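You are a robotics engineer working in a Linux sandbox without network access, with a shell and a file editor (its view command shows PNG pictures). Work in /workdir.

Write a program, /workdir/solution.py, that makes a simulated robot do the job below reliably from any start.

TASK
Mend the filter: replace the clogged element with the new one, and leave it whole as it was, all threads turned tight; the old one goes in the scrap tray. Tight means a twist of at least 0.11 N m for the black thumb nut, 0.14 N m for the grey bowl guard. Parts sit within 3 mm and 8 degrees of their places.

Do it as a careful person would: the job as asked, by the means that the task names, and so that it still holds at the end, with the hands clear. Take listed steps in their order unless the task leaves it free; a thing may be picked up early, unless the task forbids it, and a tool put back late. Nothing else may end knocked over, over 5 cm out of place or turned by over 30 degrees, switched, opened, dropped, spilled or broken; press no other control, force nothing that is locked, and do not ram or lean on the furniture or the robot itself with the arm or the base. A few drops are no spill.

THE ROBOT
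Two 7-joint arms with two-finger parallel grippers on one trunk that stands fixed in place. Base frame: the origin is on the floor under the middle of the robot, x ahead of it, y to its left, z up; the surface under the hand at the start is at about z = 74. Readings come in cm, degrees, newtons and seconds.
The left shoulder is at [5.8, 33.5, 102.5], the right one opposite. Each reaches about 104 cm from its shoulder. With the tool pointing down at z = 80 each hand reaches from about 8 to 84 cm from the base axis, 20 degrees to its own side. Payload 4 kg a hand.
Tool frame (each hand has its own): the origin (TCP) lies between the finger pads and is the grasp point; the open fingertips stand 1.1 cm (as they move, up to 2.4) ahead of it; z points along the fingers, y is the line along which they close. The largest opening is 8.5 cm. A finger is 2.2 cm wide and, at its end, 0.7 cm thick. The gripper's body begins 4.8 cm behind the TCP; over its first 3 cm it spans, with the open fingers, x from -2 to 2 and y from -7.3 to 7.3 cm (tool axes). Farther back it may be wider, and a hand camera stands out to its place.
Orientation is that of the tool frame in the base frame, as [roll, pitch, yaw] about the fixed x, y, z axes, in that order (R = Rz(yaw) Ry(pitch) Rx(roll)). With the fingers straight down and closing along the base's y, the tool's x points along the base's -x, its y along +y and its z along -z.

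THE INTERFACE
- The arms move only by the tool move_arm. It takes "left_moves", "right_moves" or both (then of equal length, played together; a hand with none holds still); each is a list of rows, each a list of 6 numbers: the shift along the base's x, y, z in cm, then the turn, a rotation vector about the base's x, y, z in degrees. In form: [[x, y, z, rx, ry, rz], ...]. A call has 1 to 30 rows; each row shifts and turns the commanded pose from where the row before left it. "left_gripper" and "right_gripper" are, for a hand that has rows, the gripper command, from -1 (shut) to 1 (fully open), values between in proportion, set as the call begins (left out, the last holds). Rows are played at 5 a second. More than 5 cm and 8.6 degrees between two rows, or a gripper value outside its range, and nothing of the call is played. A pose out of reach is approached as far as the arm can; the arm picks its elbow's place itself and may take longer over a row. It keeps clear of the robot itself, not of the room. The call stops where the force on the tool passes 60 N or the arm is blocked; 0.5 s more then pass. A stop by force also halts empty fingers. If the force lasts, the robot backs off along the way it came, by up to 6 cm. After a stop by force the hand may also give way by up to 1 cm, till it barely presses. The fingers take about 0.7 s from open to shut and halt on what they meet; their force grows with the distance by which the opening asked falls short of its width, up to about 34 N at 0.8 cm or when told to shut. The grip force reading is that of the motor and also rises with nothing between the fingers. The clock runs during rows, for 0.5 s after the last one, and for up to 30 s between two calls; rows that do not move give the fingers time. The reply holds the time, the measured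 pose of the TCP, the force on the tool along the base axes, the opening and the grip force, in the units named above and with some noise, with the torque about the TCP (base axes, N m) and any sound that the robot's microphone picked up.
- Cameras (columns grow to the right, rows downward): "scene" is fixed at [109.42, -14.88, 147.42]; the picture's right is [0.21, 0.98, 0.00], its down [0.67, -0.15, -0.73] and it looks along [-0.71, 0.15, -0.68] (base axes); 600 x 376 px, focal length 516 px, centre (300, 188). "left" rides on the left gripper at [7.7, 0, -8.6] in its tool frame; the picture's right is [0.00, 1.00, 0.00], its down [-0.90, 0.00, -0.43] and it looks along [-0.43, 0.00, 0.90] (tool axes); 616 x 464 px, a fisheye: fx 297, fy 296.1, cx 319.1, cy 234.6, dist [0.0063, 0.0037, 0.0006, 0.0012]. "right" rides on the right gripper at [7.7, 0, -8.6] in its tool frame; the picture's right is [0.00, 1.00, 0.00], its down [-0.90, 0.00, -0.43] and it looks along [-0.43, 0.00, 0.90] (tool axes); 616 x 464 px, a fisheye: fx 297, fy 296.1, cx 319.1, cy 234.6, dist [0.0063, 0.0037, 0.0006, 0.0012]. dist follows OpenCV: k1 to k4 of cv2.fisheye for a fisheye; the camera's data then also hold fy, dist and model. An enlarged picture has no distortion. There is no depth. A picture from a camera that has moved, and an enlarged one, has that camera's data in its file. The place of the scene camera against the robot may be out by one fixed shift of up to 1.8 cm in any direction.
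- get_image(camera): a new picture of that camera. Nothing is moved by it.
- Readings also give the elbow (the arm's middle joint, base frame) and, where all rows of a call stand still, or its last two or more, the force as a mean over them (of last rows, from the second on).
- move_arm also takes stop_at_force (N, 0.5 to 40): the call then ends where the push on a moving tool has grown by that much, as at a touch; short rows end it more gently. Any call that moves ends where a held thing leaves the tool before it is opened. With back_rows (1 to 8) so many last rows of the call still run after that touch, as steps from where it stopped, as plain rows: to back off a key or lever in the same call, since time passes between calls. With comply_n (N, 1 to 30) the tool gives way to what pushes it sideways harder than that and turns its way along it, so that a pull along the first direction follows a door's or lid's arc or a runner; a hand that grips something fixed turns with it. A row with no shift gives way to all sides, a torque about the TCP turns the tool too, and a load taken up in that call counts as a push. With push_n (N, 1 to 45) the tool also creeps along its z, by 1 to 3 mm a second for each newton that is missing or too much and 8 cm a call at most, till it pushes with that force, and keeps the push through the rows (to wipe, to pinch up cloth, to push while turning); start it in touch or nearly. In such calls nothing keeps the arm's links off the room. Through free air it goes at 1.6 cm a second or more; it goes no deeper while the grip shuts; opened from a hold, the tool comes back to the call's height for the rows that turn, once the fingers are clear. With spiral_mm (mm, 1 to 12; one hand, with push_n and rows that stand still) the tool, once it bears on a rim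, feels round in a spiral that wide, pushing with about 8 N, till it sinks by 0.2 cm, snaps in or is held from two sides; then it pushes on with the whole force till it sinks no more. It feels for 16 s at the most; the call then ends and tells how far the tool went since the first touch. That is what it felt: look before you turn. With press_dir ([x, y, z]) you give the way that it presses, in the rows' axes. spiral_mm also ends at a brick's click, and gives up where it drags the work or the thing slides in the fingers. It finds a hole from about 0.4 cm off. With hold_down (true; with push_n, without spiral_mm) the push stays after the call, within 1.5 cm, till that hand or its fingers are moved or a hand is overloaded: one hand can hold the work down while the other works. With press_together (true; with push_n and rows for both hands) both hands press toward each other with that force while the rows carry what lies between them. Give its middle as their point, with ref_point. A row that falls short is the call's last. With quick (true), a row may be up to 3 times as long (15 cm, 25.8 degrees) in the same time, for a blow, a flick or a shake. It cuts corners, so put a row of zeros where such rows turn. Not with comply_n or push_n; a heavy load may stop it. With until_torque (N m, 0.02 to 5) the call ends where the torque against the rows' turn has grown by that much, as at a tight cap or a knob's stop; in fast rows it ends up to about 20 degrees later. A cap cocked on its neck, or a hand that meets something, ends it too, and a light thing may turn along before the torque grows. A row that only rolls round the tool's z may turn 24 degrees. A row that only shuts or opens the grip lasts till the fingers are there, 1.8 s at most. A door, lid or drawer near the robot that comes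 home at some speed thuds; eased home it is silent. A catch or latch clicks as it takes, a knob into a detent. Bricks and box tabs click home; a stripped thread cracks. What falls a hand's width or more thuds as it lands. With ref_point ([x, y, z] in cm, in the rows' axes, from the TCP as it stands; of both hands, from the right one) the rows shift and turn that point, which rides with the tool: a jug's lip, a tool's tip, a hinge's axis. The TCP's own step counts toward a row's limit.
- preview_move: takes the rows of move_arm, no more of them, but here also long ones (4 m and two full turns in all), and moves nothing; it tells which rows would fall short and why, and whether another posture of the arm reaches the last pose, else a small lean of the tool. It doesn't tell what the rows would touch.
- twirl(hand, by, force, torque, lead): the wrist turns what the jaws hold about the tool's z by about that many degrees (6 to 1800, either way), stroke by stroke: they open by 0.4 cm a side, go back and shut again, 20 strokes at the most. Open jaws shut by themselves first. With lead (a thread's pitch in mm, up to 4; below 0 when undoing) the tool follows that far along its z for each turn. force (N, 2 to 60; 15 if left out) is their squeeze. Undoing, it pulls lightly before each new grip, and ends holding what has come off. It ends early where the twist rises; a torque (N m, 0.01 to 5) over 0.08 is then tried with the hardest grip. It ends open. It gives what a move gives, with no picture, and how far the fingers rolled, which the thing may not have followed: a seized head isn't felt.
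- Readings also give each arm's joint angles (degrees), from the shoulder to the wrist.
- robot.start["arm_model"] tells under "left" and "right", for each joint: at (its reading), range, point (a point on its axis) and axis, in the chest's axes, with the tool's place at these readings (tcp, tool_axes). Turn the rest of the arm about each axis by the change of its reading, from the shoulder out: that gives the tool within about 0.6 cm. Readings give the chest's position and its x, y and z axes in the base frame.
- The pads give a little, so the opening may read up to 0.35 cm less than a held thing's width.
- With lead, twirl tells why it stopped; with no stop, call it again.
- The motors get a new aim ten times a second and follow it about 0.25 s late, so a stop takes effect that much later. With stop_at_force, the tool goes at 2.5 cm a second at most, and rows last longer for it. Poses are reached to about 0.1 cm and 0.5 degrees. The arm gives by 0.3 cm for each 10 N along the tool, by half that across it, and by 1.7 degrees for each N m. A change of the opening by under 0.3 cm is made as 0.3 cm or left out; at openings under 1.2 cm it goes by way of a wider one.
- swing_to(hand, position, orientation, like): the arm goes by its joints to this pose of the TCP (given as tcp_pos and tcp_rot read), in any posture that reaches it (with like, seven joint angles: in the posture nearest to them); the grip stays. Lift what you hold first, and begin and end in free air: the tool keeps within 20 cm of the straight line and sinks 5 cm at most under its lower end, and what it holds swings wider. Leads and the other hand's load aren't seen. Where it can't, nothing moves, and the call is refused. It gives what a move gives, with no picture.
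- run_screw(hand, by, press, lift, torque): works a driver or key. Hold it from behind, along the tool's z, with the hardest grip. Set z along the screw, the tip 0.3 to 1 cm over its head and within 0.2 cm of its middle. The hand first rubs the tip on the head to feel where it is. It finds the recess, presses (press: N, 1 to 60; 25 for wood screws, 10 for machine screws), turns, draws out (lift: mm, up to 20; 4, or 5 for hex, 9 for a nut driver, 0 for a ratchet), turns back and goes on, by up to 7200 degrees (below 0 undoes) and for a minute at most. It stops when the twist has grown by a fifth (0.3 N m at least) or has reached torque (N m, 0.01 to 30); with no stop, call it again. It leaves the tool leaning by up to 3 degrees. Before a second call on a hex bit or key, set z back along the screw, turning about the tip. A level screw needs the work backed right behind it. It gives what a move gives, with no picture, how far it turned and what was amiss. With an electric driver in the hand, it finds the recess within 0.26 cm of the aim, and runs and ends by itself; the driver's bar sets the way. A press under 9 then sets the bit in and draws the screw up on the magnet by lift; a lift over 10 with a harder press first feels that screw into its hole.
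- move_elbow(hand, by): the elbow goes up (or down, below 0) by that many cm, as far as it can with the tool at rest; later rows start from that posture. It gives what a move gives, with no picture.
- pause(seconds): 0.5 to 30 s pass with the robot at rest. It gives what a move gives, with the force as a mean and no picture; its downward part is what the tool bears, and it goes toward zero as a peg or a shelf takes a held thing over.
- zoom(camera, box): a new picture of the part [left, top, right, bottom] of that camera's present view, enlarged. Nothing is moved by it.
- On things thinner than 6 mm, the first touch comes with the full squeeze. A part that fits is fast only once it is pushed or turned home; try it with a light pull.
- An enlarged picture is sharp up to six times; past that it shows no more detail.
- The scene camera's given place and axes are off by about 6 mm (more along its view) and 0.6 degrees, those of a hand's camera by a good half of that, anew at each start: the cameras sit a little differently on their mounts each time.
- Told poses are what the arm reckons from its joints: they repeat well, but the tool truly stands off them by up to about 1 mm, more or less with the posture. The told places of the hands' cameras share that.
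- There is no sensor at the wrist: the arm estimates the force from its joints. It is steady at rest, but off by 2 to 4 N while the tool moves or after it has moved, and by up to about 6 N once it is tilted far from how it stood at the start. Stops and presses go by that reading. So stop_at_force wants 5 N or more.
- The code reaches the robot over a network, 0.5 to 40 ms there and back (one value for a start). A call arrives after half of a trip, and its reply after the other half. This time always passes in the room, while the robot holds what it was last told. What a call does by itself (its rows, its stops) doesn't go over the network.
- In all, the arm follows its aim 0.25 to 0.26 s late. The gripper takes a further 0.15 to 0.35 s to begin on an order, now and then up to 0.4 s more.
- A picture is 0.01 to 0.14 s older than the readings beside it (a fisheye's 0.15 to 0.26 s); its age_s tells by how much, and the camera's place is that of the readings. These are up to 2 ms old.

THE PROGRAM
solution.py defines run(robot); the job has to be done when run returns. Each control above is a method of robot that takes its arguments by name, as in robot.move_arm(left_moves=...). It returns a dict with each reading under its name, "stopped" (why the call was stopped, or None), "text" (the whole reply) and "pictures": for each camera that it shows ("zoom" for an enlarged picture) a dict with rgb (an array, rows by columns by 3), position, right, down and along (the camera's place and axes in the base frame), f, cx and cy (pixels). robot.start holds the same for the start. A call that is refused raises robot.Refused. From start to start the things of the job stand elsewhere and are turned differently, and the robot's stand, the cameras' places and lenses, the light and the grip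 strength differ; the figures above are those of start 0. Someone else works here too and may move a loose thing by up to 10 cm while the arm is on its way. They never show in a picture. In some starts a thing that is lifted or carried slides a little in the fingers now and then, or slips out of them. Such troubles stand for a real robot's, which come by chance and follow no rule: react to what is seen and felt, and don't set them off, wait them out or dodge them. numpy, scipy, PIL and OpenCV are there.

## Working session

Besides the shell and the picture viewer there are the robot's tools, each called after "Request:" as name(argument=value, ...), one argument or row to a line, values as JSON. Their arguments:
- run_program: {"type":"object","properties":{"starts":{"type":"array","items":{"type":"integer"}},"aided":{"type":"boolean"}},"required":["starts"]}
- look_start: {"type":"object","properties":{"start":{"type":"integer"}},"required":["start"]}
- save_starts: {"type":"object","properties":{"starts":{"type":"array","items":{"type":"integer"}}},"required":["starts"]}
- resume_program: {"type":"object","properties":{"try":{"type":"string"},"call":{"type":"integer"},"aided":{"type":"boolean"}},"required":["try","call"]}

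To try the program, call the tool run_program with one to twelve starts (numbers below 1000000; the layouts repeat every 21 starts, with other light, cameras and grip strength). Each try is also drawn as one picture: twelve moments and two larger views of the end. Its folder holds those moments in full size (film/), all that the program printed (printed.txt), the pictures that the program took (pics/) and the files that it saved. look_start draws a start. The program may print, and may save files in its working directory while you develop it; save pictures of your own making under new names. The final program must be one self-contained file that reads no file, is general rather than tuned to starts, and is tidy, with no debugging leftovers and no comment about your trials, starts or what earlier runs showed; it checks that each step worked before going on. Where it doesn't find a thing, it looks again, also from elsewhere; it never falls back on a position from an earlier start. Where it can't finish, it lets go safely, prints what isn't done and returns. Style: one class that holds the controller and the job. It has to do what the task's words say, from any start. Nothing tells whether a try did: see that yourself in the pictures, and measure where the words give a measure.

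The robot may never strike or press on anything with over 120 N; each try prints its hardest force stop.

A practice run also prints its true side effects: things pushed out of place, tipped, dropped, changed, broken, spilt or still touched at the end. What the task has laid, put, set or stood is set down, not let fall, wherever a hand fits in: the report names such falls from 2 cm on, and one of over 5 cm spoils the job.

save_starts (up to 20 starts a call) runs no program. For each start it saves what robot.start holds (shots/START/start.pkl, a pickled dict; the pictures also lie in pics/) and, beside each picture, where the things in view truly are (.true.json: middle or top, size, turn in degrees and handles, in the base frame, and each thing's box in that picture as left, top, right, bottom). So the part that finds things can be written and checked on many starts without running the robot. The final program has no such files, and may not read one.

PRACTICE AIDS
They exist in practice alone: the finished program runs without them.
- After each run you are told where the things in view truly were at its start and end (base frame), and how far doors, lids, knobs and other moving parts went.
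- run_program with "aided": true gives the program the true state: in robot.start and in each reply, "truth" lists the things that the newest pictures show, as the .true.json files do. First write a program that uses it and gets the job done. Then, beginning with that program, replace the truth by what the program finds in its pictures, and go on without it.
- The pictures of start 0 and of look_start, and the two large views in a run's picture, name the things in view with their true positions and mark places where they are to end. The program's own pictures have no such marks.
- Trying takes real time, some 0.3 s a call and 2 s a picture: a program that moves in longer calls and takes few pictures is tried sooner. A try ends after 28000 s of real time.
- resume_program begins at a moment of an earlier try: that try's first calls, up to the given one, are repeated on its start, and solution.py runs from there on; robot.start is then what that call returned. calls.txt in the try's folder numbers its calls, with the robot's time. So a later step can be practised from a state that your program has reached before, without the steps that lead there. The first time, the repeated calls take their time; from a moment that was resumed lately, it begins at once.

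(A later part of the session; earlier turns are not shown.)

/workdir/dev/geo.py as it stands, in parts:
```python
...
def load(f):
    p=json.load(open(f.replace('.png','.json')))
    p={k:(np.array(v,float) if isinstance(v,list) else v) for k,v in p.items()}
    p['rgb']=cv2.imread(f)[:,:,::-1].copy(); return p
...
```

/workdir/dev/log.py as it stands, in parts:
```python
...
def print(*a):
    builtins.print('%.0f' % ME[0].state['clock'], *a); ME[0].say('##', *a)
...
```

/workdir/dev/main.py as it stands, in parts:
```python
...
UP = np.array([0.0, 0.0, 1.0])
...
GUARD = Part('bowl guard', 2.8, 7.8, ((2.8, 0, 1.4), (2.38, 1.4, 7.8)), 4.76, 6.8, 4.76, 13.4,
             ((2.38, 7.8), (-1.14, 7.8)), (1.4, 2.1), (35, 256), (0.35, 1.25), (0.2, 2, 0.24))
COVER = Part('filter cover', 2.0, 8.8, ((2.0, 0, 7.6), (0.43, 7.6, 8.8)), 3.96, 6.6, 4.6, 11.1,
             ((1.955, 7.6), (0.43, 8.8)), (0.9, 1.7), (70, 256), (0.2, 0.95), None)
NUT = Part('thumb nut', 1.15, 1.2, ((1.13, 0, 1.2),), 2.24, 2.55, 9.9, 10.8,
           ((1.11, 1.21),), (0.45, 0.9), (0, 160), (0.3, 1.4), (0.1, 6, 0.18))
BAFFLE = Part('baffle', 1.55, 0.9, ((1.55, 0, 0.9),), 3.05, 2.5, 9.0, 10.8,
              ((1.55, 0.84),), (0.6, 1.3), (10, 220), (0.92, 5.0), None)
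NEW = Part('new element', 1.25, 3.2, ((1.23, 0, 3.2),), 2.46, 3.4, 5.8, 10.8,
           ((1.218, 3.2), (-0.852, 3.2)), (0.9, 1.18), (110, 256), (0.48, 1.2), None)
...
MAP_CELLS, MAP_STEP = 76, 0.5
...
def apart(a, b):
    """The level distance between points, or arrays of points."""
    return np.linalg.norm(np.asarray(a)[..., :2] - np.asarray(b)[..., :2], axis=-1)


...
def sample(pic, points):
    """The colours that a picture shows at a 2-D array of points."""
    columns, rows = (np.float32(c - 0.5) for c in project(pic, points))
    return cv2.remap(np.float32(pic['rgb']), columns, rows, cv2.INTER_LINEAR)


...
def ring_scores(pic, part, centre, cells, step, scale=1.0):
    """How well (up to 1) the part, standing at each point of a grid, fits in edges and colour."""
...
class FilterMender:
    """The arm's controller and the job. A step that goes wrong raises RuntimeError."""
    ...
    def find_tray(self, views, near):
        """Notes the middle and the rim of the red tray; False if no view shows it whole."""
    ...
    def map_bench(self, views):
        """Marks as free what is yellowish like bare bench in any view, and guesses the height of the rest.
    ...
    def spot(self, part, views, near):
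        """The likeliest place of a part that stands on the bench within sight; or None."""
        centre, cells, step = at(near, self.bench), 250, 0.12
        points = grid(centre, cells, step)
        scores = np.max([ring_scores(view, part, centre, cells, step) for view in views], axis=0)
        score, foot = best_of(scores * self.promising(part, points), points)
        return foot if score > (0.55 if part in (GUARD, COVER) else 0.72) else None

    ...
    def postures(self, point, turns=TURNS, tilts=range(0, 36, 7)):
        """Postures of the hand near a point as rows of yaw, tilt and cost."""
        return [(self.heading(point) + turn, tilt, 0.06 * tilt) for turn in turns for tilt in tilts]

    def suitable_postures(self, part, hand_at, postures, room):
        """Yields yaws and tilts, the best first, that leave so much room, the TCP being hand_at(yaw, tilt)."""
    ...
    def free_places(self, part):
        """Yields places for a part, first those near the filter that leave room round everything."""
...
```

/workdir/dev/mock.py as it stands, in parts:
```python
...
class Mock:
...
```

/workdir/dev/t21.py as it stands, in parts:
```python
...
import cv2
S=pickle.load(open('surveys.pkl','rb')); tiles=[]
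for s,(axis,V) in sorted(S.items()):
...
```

View /workdir/pics/m.png

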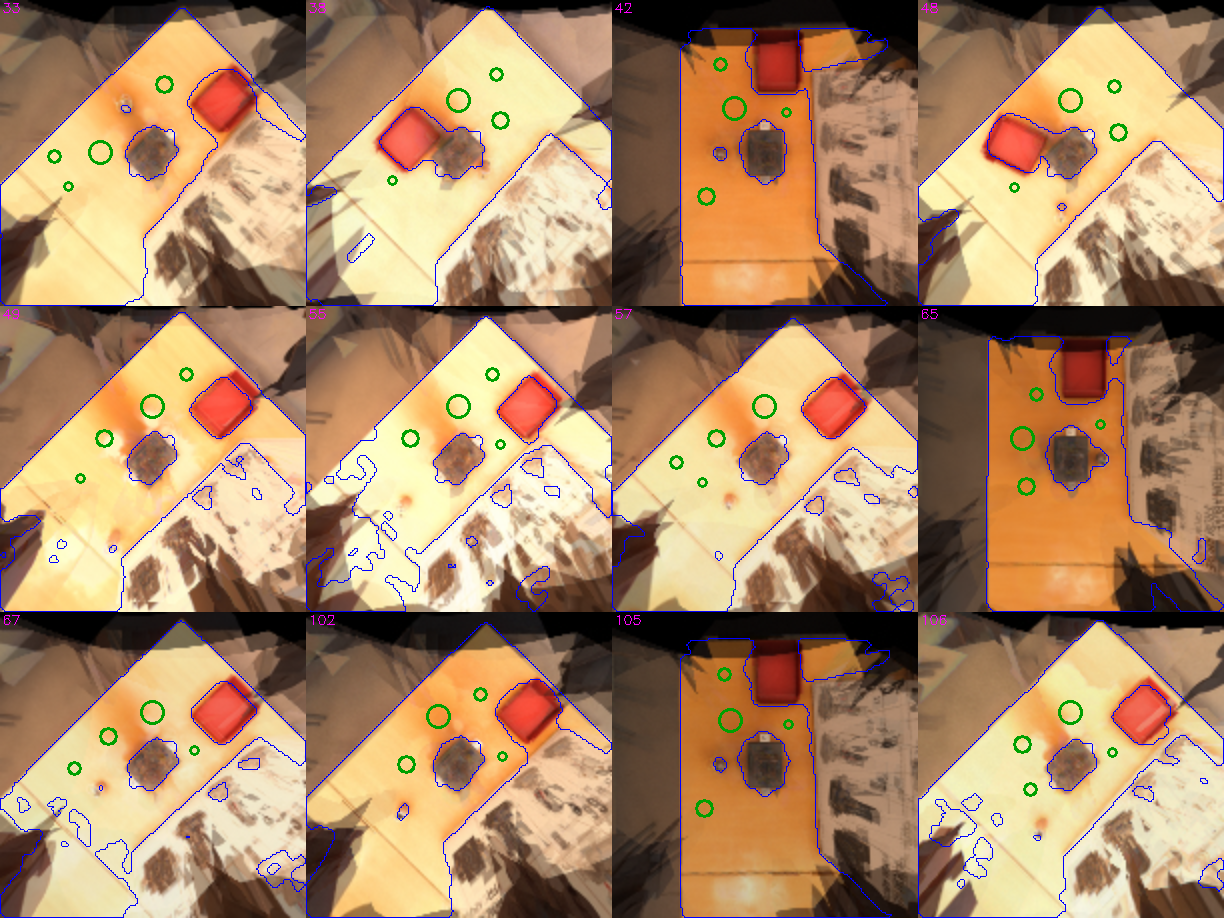

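```bash
cd /workdir/dev; cat > t22.py <<'E'
from mock import *
import cv2
S=pickle.load(open('surveys.pkl','rb')); tiles=[]
for s,gain in [(55,1),(55,1.1),(55,1.2),(55,1.3),(67,1.15),(67,1.3),(106,1.15),(106,1.3),(38,1.2),(100,1.2),(49,1.25),(57,1.25),(65,0.7),(105,0.7),(42,0.6),(52,0.6)]:
    axis,V0=S[s]
    m=FilterMender(Mock()); m.axis=axis; m.bench=axis[2]; true=m.spot(NEW,V0,axis)
    V=[dict(v,rgb=np.uint8(np.clip(v['rgb']*gain,0,255))) for v in V0]
    g=[ring_scores(v,GUARD,axis+GUARD.seat*UP,5,0.12).max() for v in V]
    n=[ring_scores(v,NEW,true,5,0.12).max() for v in V]
    m.places[NEW]=m.spot(NEW,V,m.axis); ok=m.find_tray(V,m.axis)
    print(s,gain,'guard',np.array(g),'new',np.array(n),m.places[NEW] is not None and apart(m.places[NEW],true),ok,end=' ')
    m.places[NEW]=true
    if not ok: m.find_tray(V0,axis)
    m.map_bench(V); m.fitted=[]
    plan=cv2.resize(np.median([sample(v,m.cells) for v in V],axis=0).astype(np.uint8),None,fx=2,fy=2)
    for c in cv2.findContours(cv2.resize(np.uint8(m.room>0),None,fx=2,fy=2,interpolation=0),cv2.RETR_LIST,cv2.CHAIN_APPROX_NONE)[0]: cv2.drawContours(plan,[c],-1,(0,0,255),1)
    for c in m.fixtures[m.fixtures[:,3]>4.9]:
        i=((c[:2]-m.axis[:2])/MAP_STEP+MAP_CELLS)*2; plan[int(i[0]):int(i[0])+2,int(i[1]):int(i[1])+2]=(200,0,200)
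    for p in (GUARD,COVER,NUT,BAFFLE):
        m.places[p]=q=next(m.free_places(p)); i=((q-m.axis)[:2]/MAP_STEP+MAP_CELLS)*2
        cv2.circle(plan,(int(i[1]),int(i[0])),int(p.radius*4),(0,160,0),2)
    m.can_travel=lambda *a:True
    print(next(m.suitable_postures(NEW,partial(m.grip_point,NEW,true),m.postures(true),-1),None) is not None)
    cv2.putText(plan,'%d x%.2f'%(s,gain),(2,12),0,0.45,(0,255,255)); tiles.append(plan)
cv2.imwrite('/workdir/pics/m.png',np.vstack([np.hstack(tiles[i:i+4]) for i in range(0,len(tiles),4)])[:,:,::-1])
E
python3 t22.py
```

```text
55 1 guard [0.7  0.73 0.71 0.69 0.72 0.58] new [0.55 0.61 0.72 0.81 0.84 0.87] 0.0 True True
55 1.1 guard [0.67 0.72 0.7  0.69 0.72 0.58] new [0.53 0.59 0.67 0.75 0.77 0.85] 0.0 True True
55 1.2 guard [0.62 0.7  0.7  0.68 0.72 0.58] new [0.47 0.55 0.58 0.62 0.65 0.79] 0.0 True True
55 1.3 guard [0.58 0.68 0.69 0.67 0.71 0.57] new [0.41 0.49 0.5  0.53 0.58 0.69] False True True
67 1.15 guard [0.6  0.73 0.74 0.74 0.78 0.68] new [0.65 0.61 0.87 0.81 0.87 0.89] 0.0 True True
67 1.3 guard [0.56 0.67 0.73 0.74 0.78 0.68] new [0.55 0.48 0.78 0.74 0.79 0.82] 0.0 True True
106 1.15 guard [0.59 0.78 0.51 0.7  0.72 0.74 0.69] new [0.43 0.5  0.14 0.74 0.59 0.69 0.83] 0.0 True True
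106 1.3 guard [0.58 0.72 0.47 0.7  0.72 0.74 0.69] new [0.34 0.44 0.14 0.66 0.48 0.65 0.69] False True True
38 1.2 guard [0.67 0.71 0.69 0.69 0.75 0.7 ] new [0.62 0.65 0.87 0.74 0.9  0.45] 0.0 True True
100 1.2 guard [0.61 0.75 0.73 0.73 0.73 0.7 ] new [0.57 0.64 0.77 0.73 0.8  0.85] 0.0 True True
49 1.25 guard [0.59 0.64 0.7  0.74 0.74 0.77 0.64] new [0.08 0.18 0.11 0.58 0.35 0.   0.85] 0.0 True True
57 1.25 guard [0.55 0.61 0.67 0.61 0.69 0.64] new [0.53 0.54 0.81 0.74 0.83 0.88] 0.0 True True
65 0.7 guard [0.83 0.8  0.73 0.73 0.62 0.71] new [0.94 0.94 0.96 0.68 0.96 0.  ] 0.0 True True
105 0.7 guard [0.8  0.89 0.75 0.65 0.75 0.69] new [0.93 0.93 0.94 0.9  0.94 0.88] 0.0 True True
42 0.6 guard [0.81 0.87 0.71 0.64 0.73 0.64] new [0.94 0.93 0.94 0.9  0.93 0.78] 0.0 True True
52 0.6 guard [0.84 0.82 0.69 0.63 0.65 0.66] new [ 0.92  0.94  0.95  0.89  0.65 -0.  ] 0.0 True True
```

View /workdir/pics/m.png

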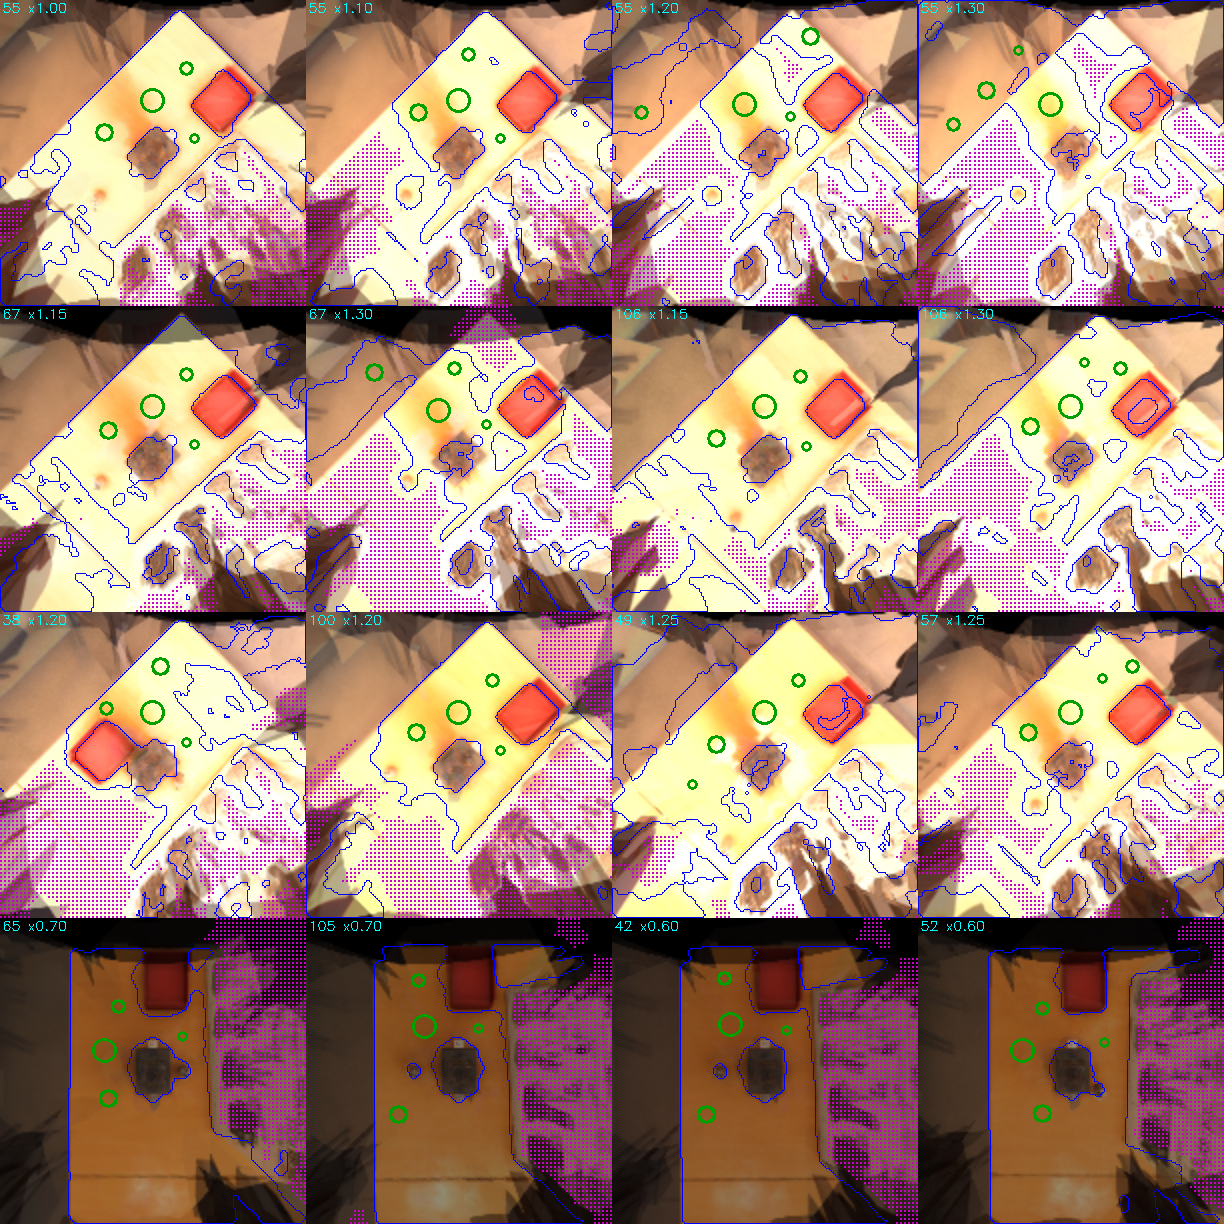

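```bash
cd /workdir && wc -l dev/main.py && sed -n 1,400p dev/main.py
```

```text
1098 dev/main.py
"""Replaces the clogged element of an air filter, using the right arm and its hand camera.

Lengths are in cm and angles in degrees, in the base frame. A part's place is the middle
of its foot. The hand's posture is a yaw and a tilt about the closing line, which thus
stays level. Parts are found by the circular edges of their tops.
"""
from collections import namedtuple
from contextlib import suppress
from functools import partial

import cv2
import numpy as np
from scipy import ndimage
from scipy.optimize import least_squares
from scipy.spatial.transform import Rotation

UP = np.array([0.0, 0.0, 1.0])
STILL = [0.0] * 6

# body: (radius, from, to) of the cylinders that it is made of; width: between the fingers;
# grip: height of the TCP over the foot; seat: height of the foot over the bench when fitted;
# over: height of what it is fitted over; rings: (radius, height) of its top's edges, holes with
# a radius below 0; face: radii of the top between which it has the colour given by red (level)
# and blue (share of red); thread: (pitch, turns, torque to aim at).
Part = namedtuple('Part', 'name radius height body width grip seat over rings face red blue thread')
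GUARD = Part('bowl guard', 2.8, 7.8, ((2.8, 0, 1.4), (2.38, 1.4, 7.8)), 4.76, 6.8, 4.76, 13.4,
             ((2.38, 7.8), (-1.14, 7.8)), (1.4, 2.1), (35, 256), (0.35, 1.25), (0.2, 2, 0.24))
COVER = Part('filter cover', 2.0, 8.8, ((2.0, 0, 7.6), (0.43, 7.6, 8.8)), 3.96, 6.6, 4.6, 11.1,
             ((1.955, 7.6), (0.43, 8.8)), (0.9, 1.7), (70, 256), (0.2, 0.95), None)
NUT = Part('thumb nut', 1.15, 1.2, ((1.13, 0, 1.2),), 2.24, 2.55, 9.9, 10.8,
           ((1.11, 1.21),), (0.45, 0.9), (0, 160), (0.3, 1.4), (0.1, 6, 0.18))
BAFFLE = Part('baffle', 1.55, 0.9, ((1.55, 0, 0.9),), 3.05, 2.5, 9.0, 10.8,
              ((1.55, 0.84),), (0.6, 1.3), (10, 220), (0.92, 5.0), None)
NEW = Part('new element', 1.25, 3.2, ((1.23, 0, 3.2),), 2.46, 3.4, 5.8, 10.8,
           ((1.218, 3.2), (-0.852, 3.2)), (0.9, 1.18), (110, 256), (0.48, 1.2), None)
OLD = NEW._replace(name='clogged element', red=(30, 240), blue=(0.2, 0.62))

NOMINAL_BENCH = 74.0
TRAY_SIDES, TRAY_FLOOR, TRAY_HEIGHT = (9.7, 11.7), 0.4, 2.8
FINGER_REACH = 2.4      # from the TCP to the tips of nearly shut fingers
FINGER_WIDTH = 2.2
WRIST_LENGTH = 31.0     # from the wrist's middle to the TCP
ARM_REACH = 72.3        # from the shoulder to the wrist's middle
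YAW_RANGE = 135         # either way from the arm's heading
TURNS = range(-YAW_RANGE, YAW_RANGE + 1, 15)
SIDE_TURNS = (45, 60, 75, 90, 105, 120)     # those at which the hand can lie nearly level
STROKE = 245            # one turn of the wrist on a thread
TRAVEL_HEIGHT = 17.0    # of the empty hand over the bench
LOOK_HEIGHT = 4.5       # of the TCP over a part for a close look
SEATED = 0.3
ATTEMPTS = 10
MAP_CELLS, MAP_STEP = 76, 0.5
SURVEY_POINTS = ((46, -11), (48, -1), (44, 12), (46, -26), (34, -6))


def tool_axes(yaw, tilt):
    """The tool frame with its x toward yaw and the fingers tilted that way from straight down."""
    return Rotation.from_euler('ZXY', [yaw, 180, tilt], degrees=True).as_matrix()


def is_unwieldy(tilt):
    return not -12 < tilt < 45


def at(point, height):
    return np.array([point[0], point[1], height], float)


def level(bearing):
    return np.array([np.cos(np.radians(bearing)), np.sin(np.radians(bearing)), 0])


def apart(a, b):
    """The level distance between points, or arrays of points."""
    return np.linalg.norm(np.asarray(a)[..., :2] - np.asarray(b)[..., :2], axis=-1)


def project(pic, points):
    """Pixel coordinates of points in a pinhole or fisheye picture."""
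    rays = points - pic['position']
    x, y, z = rays @ pic['right'], rays @ pic['down'], rays @ pic['along']
    if pic.get('model') == 'fisheye':
        side = np.hypot(x, y) + 1e-9
        angle = np.arctan2(side, z)
        gain = angle * np.polyval([*pic['dist'][::-1], 1], angle ** 2) / side
    else:
        gain = 1 / z
    return pic['cx'] + pic['f'] * gain * x, pic['cy'] + pic.get('fy', pic['f']) * gain * y


def sample(pic, points):
    """The colours that a picture shows at a 2-D array of points."""
    columns, rows = (np.float32(c - 0.5) for c in project(pic, points))
    return cv2.remap(np.float32(pic['rgb']), columns, rows, cv2.INTER_LINEAR)


def grid(centre, cells, step):
    """A level square of points, reaching so many cells from its centre."""
    x, y = np.mgrid[-cells:cells + 1, -cells:cells + 1] * step
    return centre + np.stack([x, y, np.zeros_like(x)], -1)


def edge_field(plan, noise):
    """Edges as cosine and sine of twice their normal's angle, of length 1 where they are clear."""
    gx, gy = np.gradient(cv2.GaussianBlur(np.log(plan + 20), (0, 0), 0.8), axis=(0, 1))
    energy = (gx * gx + gy * gy).sum(-1) + noise ** 2
    return np.dstack([(gx * gx - gy * gy).sum(-1) / energy, (2 * gx * gy).sum(-1) / energy])


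def has_colour(part, colour):
    red, blue = colour[..., 0], colour[..., 2] / (colour[..., 0] + 1)
    return (part.red[0] <= red) & (red <= part.red[1]) & (part.blue[0] <= blue) & (blue <= part.blue[1])


def ring_scores(pic, part, centre, cells, step, scale=1.0):
    """How well (up to 1) the part, standing at each point of a grid, fits in edges and colour."""
    margin = int(part.radius * scale / step) + 3
    x, y = np.mgrid[-margin:margin + 1, -margin:margin + 1]
    distance, twice = np.hypot(x, y) * step / scale, 2 * np.arctan2(y, x)
    plans = [sample(pic, grid(centre + h * UP, cells + margin, step)) for _, h in part.rings]
    scores = 0
    for (radius, _), plan in zip(part.rings, plans):
        band = np.exp(-((distance - abs(radius)) / step) ** 2)
        template = np.dstack([band * np.cos(twice), band * np.sin(twice)]) / band.sum()
        scores += cv2.matchTemplate(np.float32(edge_field(plan, 0.04)), np.float32(template), cv2.TM_CCORR)
    face = np.float32((distance >= part.face[0]) & (distance <= part.face[1]))
    colour = cv2.filter2D(plans[0], -1, face / face.sum())[margin:-margin, margin:-margin]
    return scores / len(part.rings) * has_colour(part, colour)


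def outline(part, eyes):
    """The outline of a part lying along x, as each eye sees it on the level of the part's axis.

    Yields its pieces as complex numbers from the part's middle, one row for each eye.
    """
    x, y, z = eyes.T[..., None]
    facing = np.arctan2(y, z)
    pieces = [(radius, np.linspace(low, high, int(8 * (high - low) / part.height) + 3) - part.height / 2,
               facing + sign * np.arccos(radius / np.hypot(y, z)))
              for radius, low, high in part.body for sign in (-1, 1)]
    for radius, end in ((part.body[0][0], -part.height / 2), (part.body[-1][0], part.height / 2)):
        pieces.append((radius, end, facing + np.pi * (x / end > 1) + np.linspace(-1.2, 1.2, 7)))
    for radius, along, angle in pieces:
        gain = z / (z - radius * np.cos(angle))
        yield x + (along - x) * gain + 1j * (y + (radius * np.sin(angle) - y) * gain)


def match_lying(pic, part, middles, bearings, step, noise=0.04):
    """The score (up to 1), middle and bearing of the lying pose that fits the edges best."""
    centre = (middles.min(0) + middles.max(0)) / 2
    cells = int((abs(middles - centre).max() + part.height + part.radius) / step)
    plan = sample(pic, grid(centre, cells, step))
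    edges = edge_field(plan, noise) @ [1, -1j]
    offsets = (middles - centre) @ [[1], [1j], [0]]
    colours = cv2.blur(plan, [int(min(2 * part.radius, part.height) / step / 2)] * 2)
    coloured = has_colour(part, colours[tuple(np.int32((middles - centre).T[:2] / step + cells + 0.5))])
    matches = []
    for bearing in bearings:
        fits = []
        for piece in outline(part, Rotation.from_euler('z', -bearing, degrees=True).apply(pic['position'] - middles)):
            piece = (offsets + piece * np.exp(1j * np.radians(bearing))) / step
            run, spots = np.diff(piece), (piece[:, 1:] + piece[:, :-1]) / 2
            index = tuple(np.clip(np.int32(c + cells + 0.5), 0, 2 * cells) for c in (spots.real, spots.imag))
            fits.append(-(edges[index] * run / run.conj()).real)
        matches.append((*best_of(np.hstack(fits).mean(1) * coloured, middles), bearing))
    return max(matches, key=lambda match: match[0])


def best_of(scores, points):
    index = np.unravel_index(scores.argmax(), scores.shape)
    return scores[index], points[index]


def fit_rings(pic, part, foot, scale):
    """Refines a part's place and apparent scale; also gives the share of its outline that fits."""
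    away = foot - pic['position']
    angles = np.arctan2(away[1], away[0]) + np.linspace(-1.85, 1.85, 75)
    outward = np.stack([np.cos(angles), np.sin(angles), 0 * angles], -1)
    across = np.linspace(-0.3, 0.3, 61)
    change = np.array([0, 0, scale - 1.0])
    for window in (0.22, 0.1, 0.05):
        terms, shifts, weights = [], [], []
        for radius, height in part.rings:
            term = np.c_[outward[:, :2], np.full(len(angles), radius)]
            radii = radius + (term @ change)[:, None] + across
            profile = np.log(sample(pic, foot + height * UP + outward[:, None] * radii[..., None]) + 20)
            slope = np.linalg.norm(np.gradient(cv2.GaussianBlur(profile, (9, 1), 1.5), axis=1), axis=-1)
            edge = np.arange(len(angles)), (slope * np.exp(-0.5 * (across / window) ** 2)).argmax(1)
            terms.append(term)
            shifts.append(radii[edge] - radius)
            weights.append(slope[edge] / (slope[edge] + 0.01))
        terms, shifts, weights = map(np.concatenate, (terms, shifts, weights))
        for tolerance in window / np.array([1, 2, 3, 3]):
            weighted = terms.T * weights / (1 + ((shifts - terms @ change) / tolerance) ** 2) ** 2
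            change = np.linalg.solve(weighted @ terms + 1e-3 * np.eye(3), weighted @ shifts)
    support = np.mean(weights * (abs(shifts - terms @ change) < 0.03))
    return foot + at(change, 0), 1 + change[2], support


def locate(pic, part, near, reach=1.8):
    """The place of a part that stands near a point, its distance taken from its size; or None."""
    step = 0.08
    cells = int(reach / step)
    points = grid(near, cells, step)
    matches = [(*best_of(ring_scores(pic, part, near, cells, step, scale), points), scale)
               for scale in (0.92, 0.96, 1.0, 1.04, 1.08)]
    score, foot, scale = max(matches, key=lambda match: match[0])
    if score < 0.55:
        return None
    foot, scale, support = fit_rings(pic, part, foot, scale)
    if support < 0.4:
        return None
    top = part.rings[0][1] * UP
    return pic['position'] + (foot + top - pic['position']) / scale - top


def is_red(plan):
    red, green, blue = np.moveaxis(plan, -1, 0)
    return (green - blue < 0.29 * (red - blue)) & (blue < 0.6 * red) & (red > 60)


def turn_between(before, after):
    return Rotation.from_matrix(after @ before.T).as_rotvec(degrees=True)


def hand_spheres(opening):
    """The hand, its camera and the wrist as rows of x, y, z and radius in the tool frame."""
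    side = opening / 2
    fingers = [[0, sign * y, z, radius] for sign in (-1, 1) for y, z, radius in (
        (side + 0.2, 1.4, 1.0), (side + 0.7, -0.5, 1.3), (side + 1.4, -3, 1.6), (3.4 + side / 2, -6, 2))]
    return np.array(fingers + [[0, 0, -8.5, 4], [7.7, 0, -9.8, 2.6], [0, 0, -13, 4.5],
                               [0, 0, -20, 6.5], [0, 0, -30, 6]])


class FilterMender:
    """The arm's controller and the job. A step that goes wrong raises RuntimeError."""

    def __init__(self, robot):
        self.robot = robot
        self.state = robot.start
        self.shoulder = (np.array(self.state['chest position'])
                         + np.array(self.state['arm_model']['right']['point'][1]) @ self.state['chest axes'])
        self.adopt_pose()
        camera = self.state['pictures']['right']
        self.lens = dict(camera, position=(camera['position'] - self.tcp) @ self.axes,
                         **{k: camera[k] @ self.axes for k in ('right', 'down', 'along')})
        self.lens_turn = np.zeros(3)
        self.bench = NOMINAL_BENCH
        self.axis = None            # the point of the bench under the filter's middle
        self.tray = None            # the point of the bench under the tray's middle
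        self.tray_rim = None
        self.cells = self.room = self.ground = self.fixtures = None
        self.places = {}            # where each loose part was last known to be
        self.fitted = [OLD, BAFFLE, NUT, COVER, GUARD]
        self.mistakes = []          # sightings that a close look disproved
        self.leniency = 0.0         # by which a sighting may score less, once a search has failed
        self.bumps = []             # columns where the fingers met something
        self.held = None
        self.girth = 0.0            # of the held part between the fingers
        self.hold = np.zeros(3)     # the point on which the held part is to rest, in the tool frame
        self.hold_tilt = 0.0        # the hand's tilt at which it rests on that point

    # ---- Arm ----

    @property
    def tcp(self):
        return np.array(self.state['right_tcp_pos'], float)

    @property
    def axes(self):
        return Rotation.from_euler('xyz', self.state['right_tcp_rot'], degrees=True).as_matrix()

    @property
    def foot(self):
        return self.tcp + self.axes @ self.hold

    def heading(self, point):
        return np.degrees(np.arctan2(point[1] - self.shoulder[1], point[0] - self.shoulder[0]))

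    def handy_yaw(self, point):
        """The yaw nearest to the present one that the wrist can take at a point."""
        return np.clip(self.yaw, self.heading(point) - YAW_RANGE, self.heading(point) + YAW_RANGE)

    def reaches(self, point, yaw, tilt):
        wrist = point - WRIST_LENGTH * tool_axes(yaw, tilt)[:, 2]
        return np.linalg.norm(wrist - self.shoulder) < ARM_REACH

    def adopt_pose(self):
        """Takes the measured pose as the commanded one, as the robot does after a stop."""
        self.aim, self.aim_axes = self.tcp, self.axes
        closing = self.axes[:, 1]
        yaw = np.degrees(np.arctan2(closing[0], -closing[1]))
        rough = self.heading(self.tcp) + self.state['right_joint angles'][6]
        self.yaw = rough + (yaw - rough + 180) % 360 - 180
        self.tilt = np.degrees(np.arcsin(self.axes[2, 0]))

    def play(self, rows, **options):
        """Plays rows on the right arm; True if they ended early at a touch that was asked for."""
        stopped = None
        while rows and not stopped:
            batch, rows = np.array(rows[:30], float), rows[30:]
            self.state = self.robot.move_arm(right_moves=batch.tolist(), **options)
            stopped = self.state['stopped']
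            for row in batch:
                self.aim = self.aim + row[:3]
                self.aim_axes = Rotation.from_rotvec(row[3:], degrees=True).as_matrix() @ self.aim_axes
        short = (np.linalg.norm(self.aim - self.tcp) > 1.5
                 or np.linalg.norm(turn_between(self.axes, self.aim_axes)) > 5)
        if stopped or short or 'push_n' in options:
            self.adopt_pose()
        if self.held and (self.state['right_grip_width'] < self.girth - 0.5 or 'left the tool' in (stopped or '')):
            self.places[self.held], self.held = at(self.foot, self.bench), None
            raise RuntimeError('it slipped out of the fingers')
        if 'push_n' not in options and (stopped and 'stop_at_force' not in options or short and not stopped):
            raise RuntimeError(stopped or 'the hand does not get to its place')
        return bool(stopped)

    def rows_through(self, poses, step, turn):
        """Rows of at most so many cm and degrees that lead through poses of x, y, z, yaw and tilt."""
        askew = turn_between(tool_axes(self.yaw, self.tilt), self.aim_axes)
        lead = int(np.linalg.norm(askew) / turn + 0.9)
        path = [np.r_[self.aim, self.yaw, self.tilt]] * (lead + 1)
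        for pose in poses:
            change = pose - path[-1]
            count = int(max(np.linalg.norm(change[:3]) / step, abs(change[3:]).sum() / turn)) + 1
            path += list(np.linspace(path[-1], pose, count + 1)[1:])
        frames = [Rotation.from_rotvec(askew * max(1 - index / max(lead, 1), 0), degrees=True).as_matrix()
                  @ tool_axes(*pose[3:]) for index, pose in enumerate(path)]
        return np.c_[np.diff(path, axis=0)[:, :3], list(map(turn_between, frames, frames[1:]))].tolist()

    def follow(self, poses, step=3.0, rest=0, **options):
        rows = self.rows_through(poses, step, 7.5)
        self.yaw, self.tilt = poses[-1][3:]
        return self.play(rows + [STILL] * rest, **options)

    def move(self, point, yaw=None, tilt=None, **options):
        """Takes the TCP along a straight line, the hand turning evenly on the way."""
        pose = [*point, self.yaw if yaw is None else yaw, self.tilt if tilt is None else tilt]
        return self.follow([np.array(pose)], **options)

    def settle(self, point, yaw=None, tilt=None):
        """Works off the small difference between the measured pose and the one wanted."""
        self.yaw = self.yaw if yaw is None else yaw
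        self.tilt = self.tilt if tilt is None else tilt
        wanted = tool_axes(self.yaw, self.tilt)
        for _ in range(3):
            shift, turn = point - self.tcp, turn_between(self.axes, wanted)
            if np.linalg.norm(shift) < 0.05 and np.linalg.norm(turn[:2]) < 0.3:
                break
            if np.linalg.norm(shift) > 1.5 or np.linalg.norm(turn) > 8:
                raise RuntimeError('the hand does not get to its place')
            self.play([[*shift, *turn]])
            self.aim, self.aim_axes = point, wanted

    def roll(self, angle, rise=0.0):
        """Turns the upright hand about its own axis, anticlockwise from above."""
        count = int(abs(angle) / 23.5) + 1
        self.yaw += angle
        self.play([[0, 0, rise / count, 0, 0, angle / count]] * count)

    def stow_left_arm(self):
        shift = (np.array([24, 33, self.bench + 42]) - self.state['left_tcp_pos']) / 12
        self.state = self.robot.move_arm(left_moves=[[*shift.tolist(), 0, 0, 5]] * 12)

    def untwist(self):
        """Swings the arm into its usual posture if its shoulder is turned the other way round."""
        joints = self.state['right_joint angles']
        if joints[1] < 0:
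            self.state = self.robot.swing_to(
                hand='right', position=at(self.tcp, self.bench + 36).tolist(),
                orientation=self.state['right_tcp_rot'], like=[0, -joints[1], -40, *joints[3:]])
            self.adopt_pose()

    def open_to(self, opening):
        self.play([STILL], right_gripper=float(np.clip(opening / 4.25 - 1, -1, 1)))

    def close_on(self, *widths):
        """Shuts the fingers and checks that they halt at one of these widths."""
        self.open_to(0)
        excess = self.state['right_grip_width'] - np.array(widths)
        if excess.min() > 0.15:
            self.note_bump()
        if not any((-0.3 < excess) & (excess < 0.15)):
            raise RuntimeError('it is not between the fingers')

    def note_bump(self):
        self.bumps += [[*(self.tcp + self.axes @ tip[:3])[:2], 0.2, self.tcp[2] - self.bench]
                       for tip in hand_spheres(self.state['right_grip_width'])[[0, 4]]]

    def hand_for(self, foot, yaw, tilt):
        """Where the TCP has to be for the held part to stand at foot."""
        return foot - tool_axes(yaw, tilt) @ self.hold

    def safe_height(self):
        """The height of the TCP at which hand and load clear everything on the bench."""
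        return self.bench + (self.held.over + 1.3 + np.linalg.norm(self.hold) if self.held else TRAVEL_HEIGHT)

    def rise(self):
        if self.safe_height() > self.tcp[2] + 0.2:
            self.move(at(self.aim, self.safe_height()), step=1.5)
```

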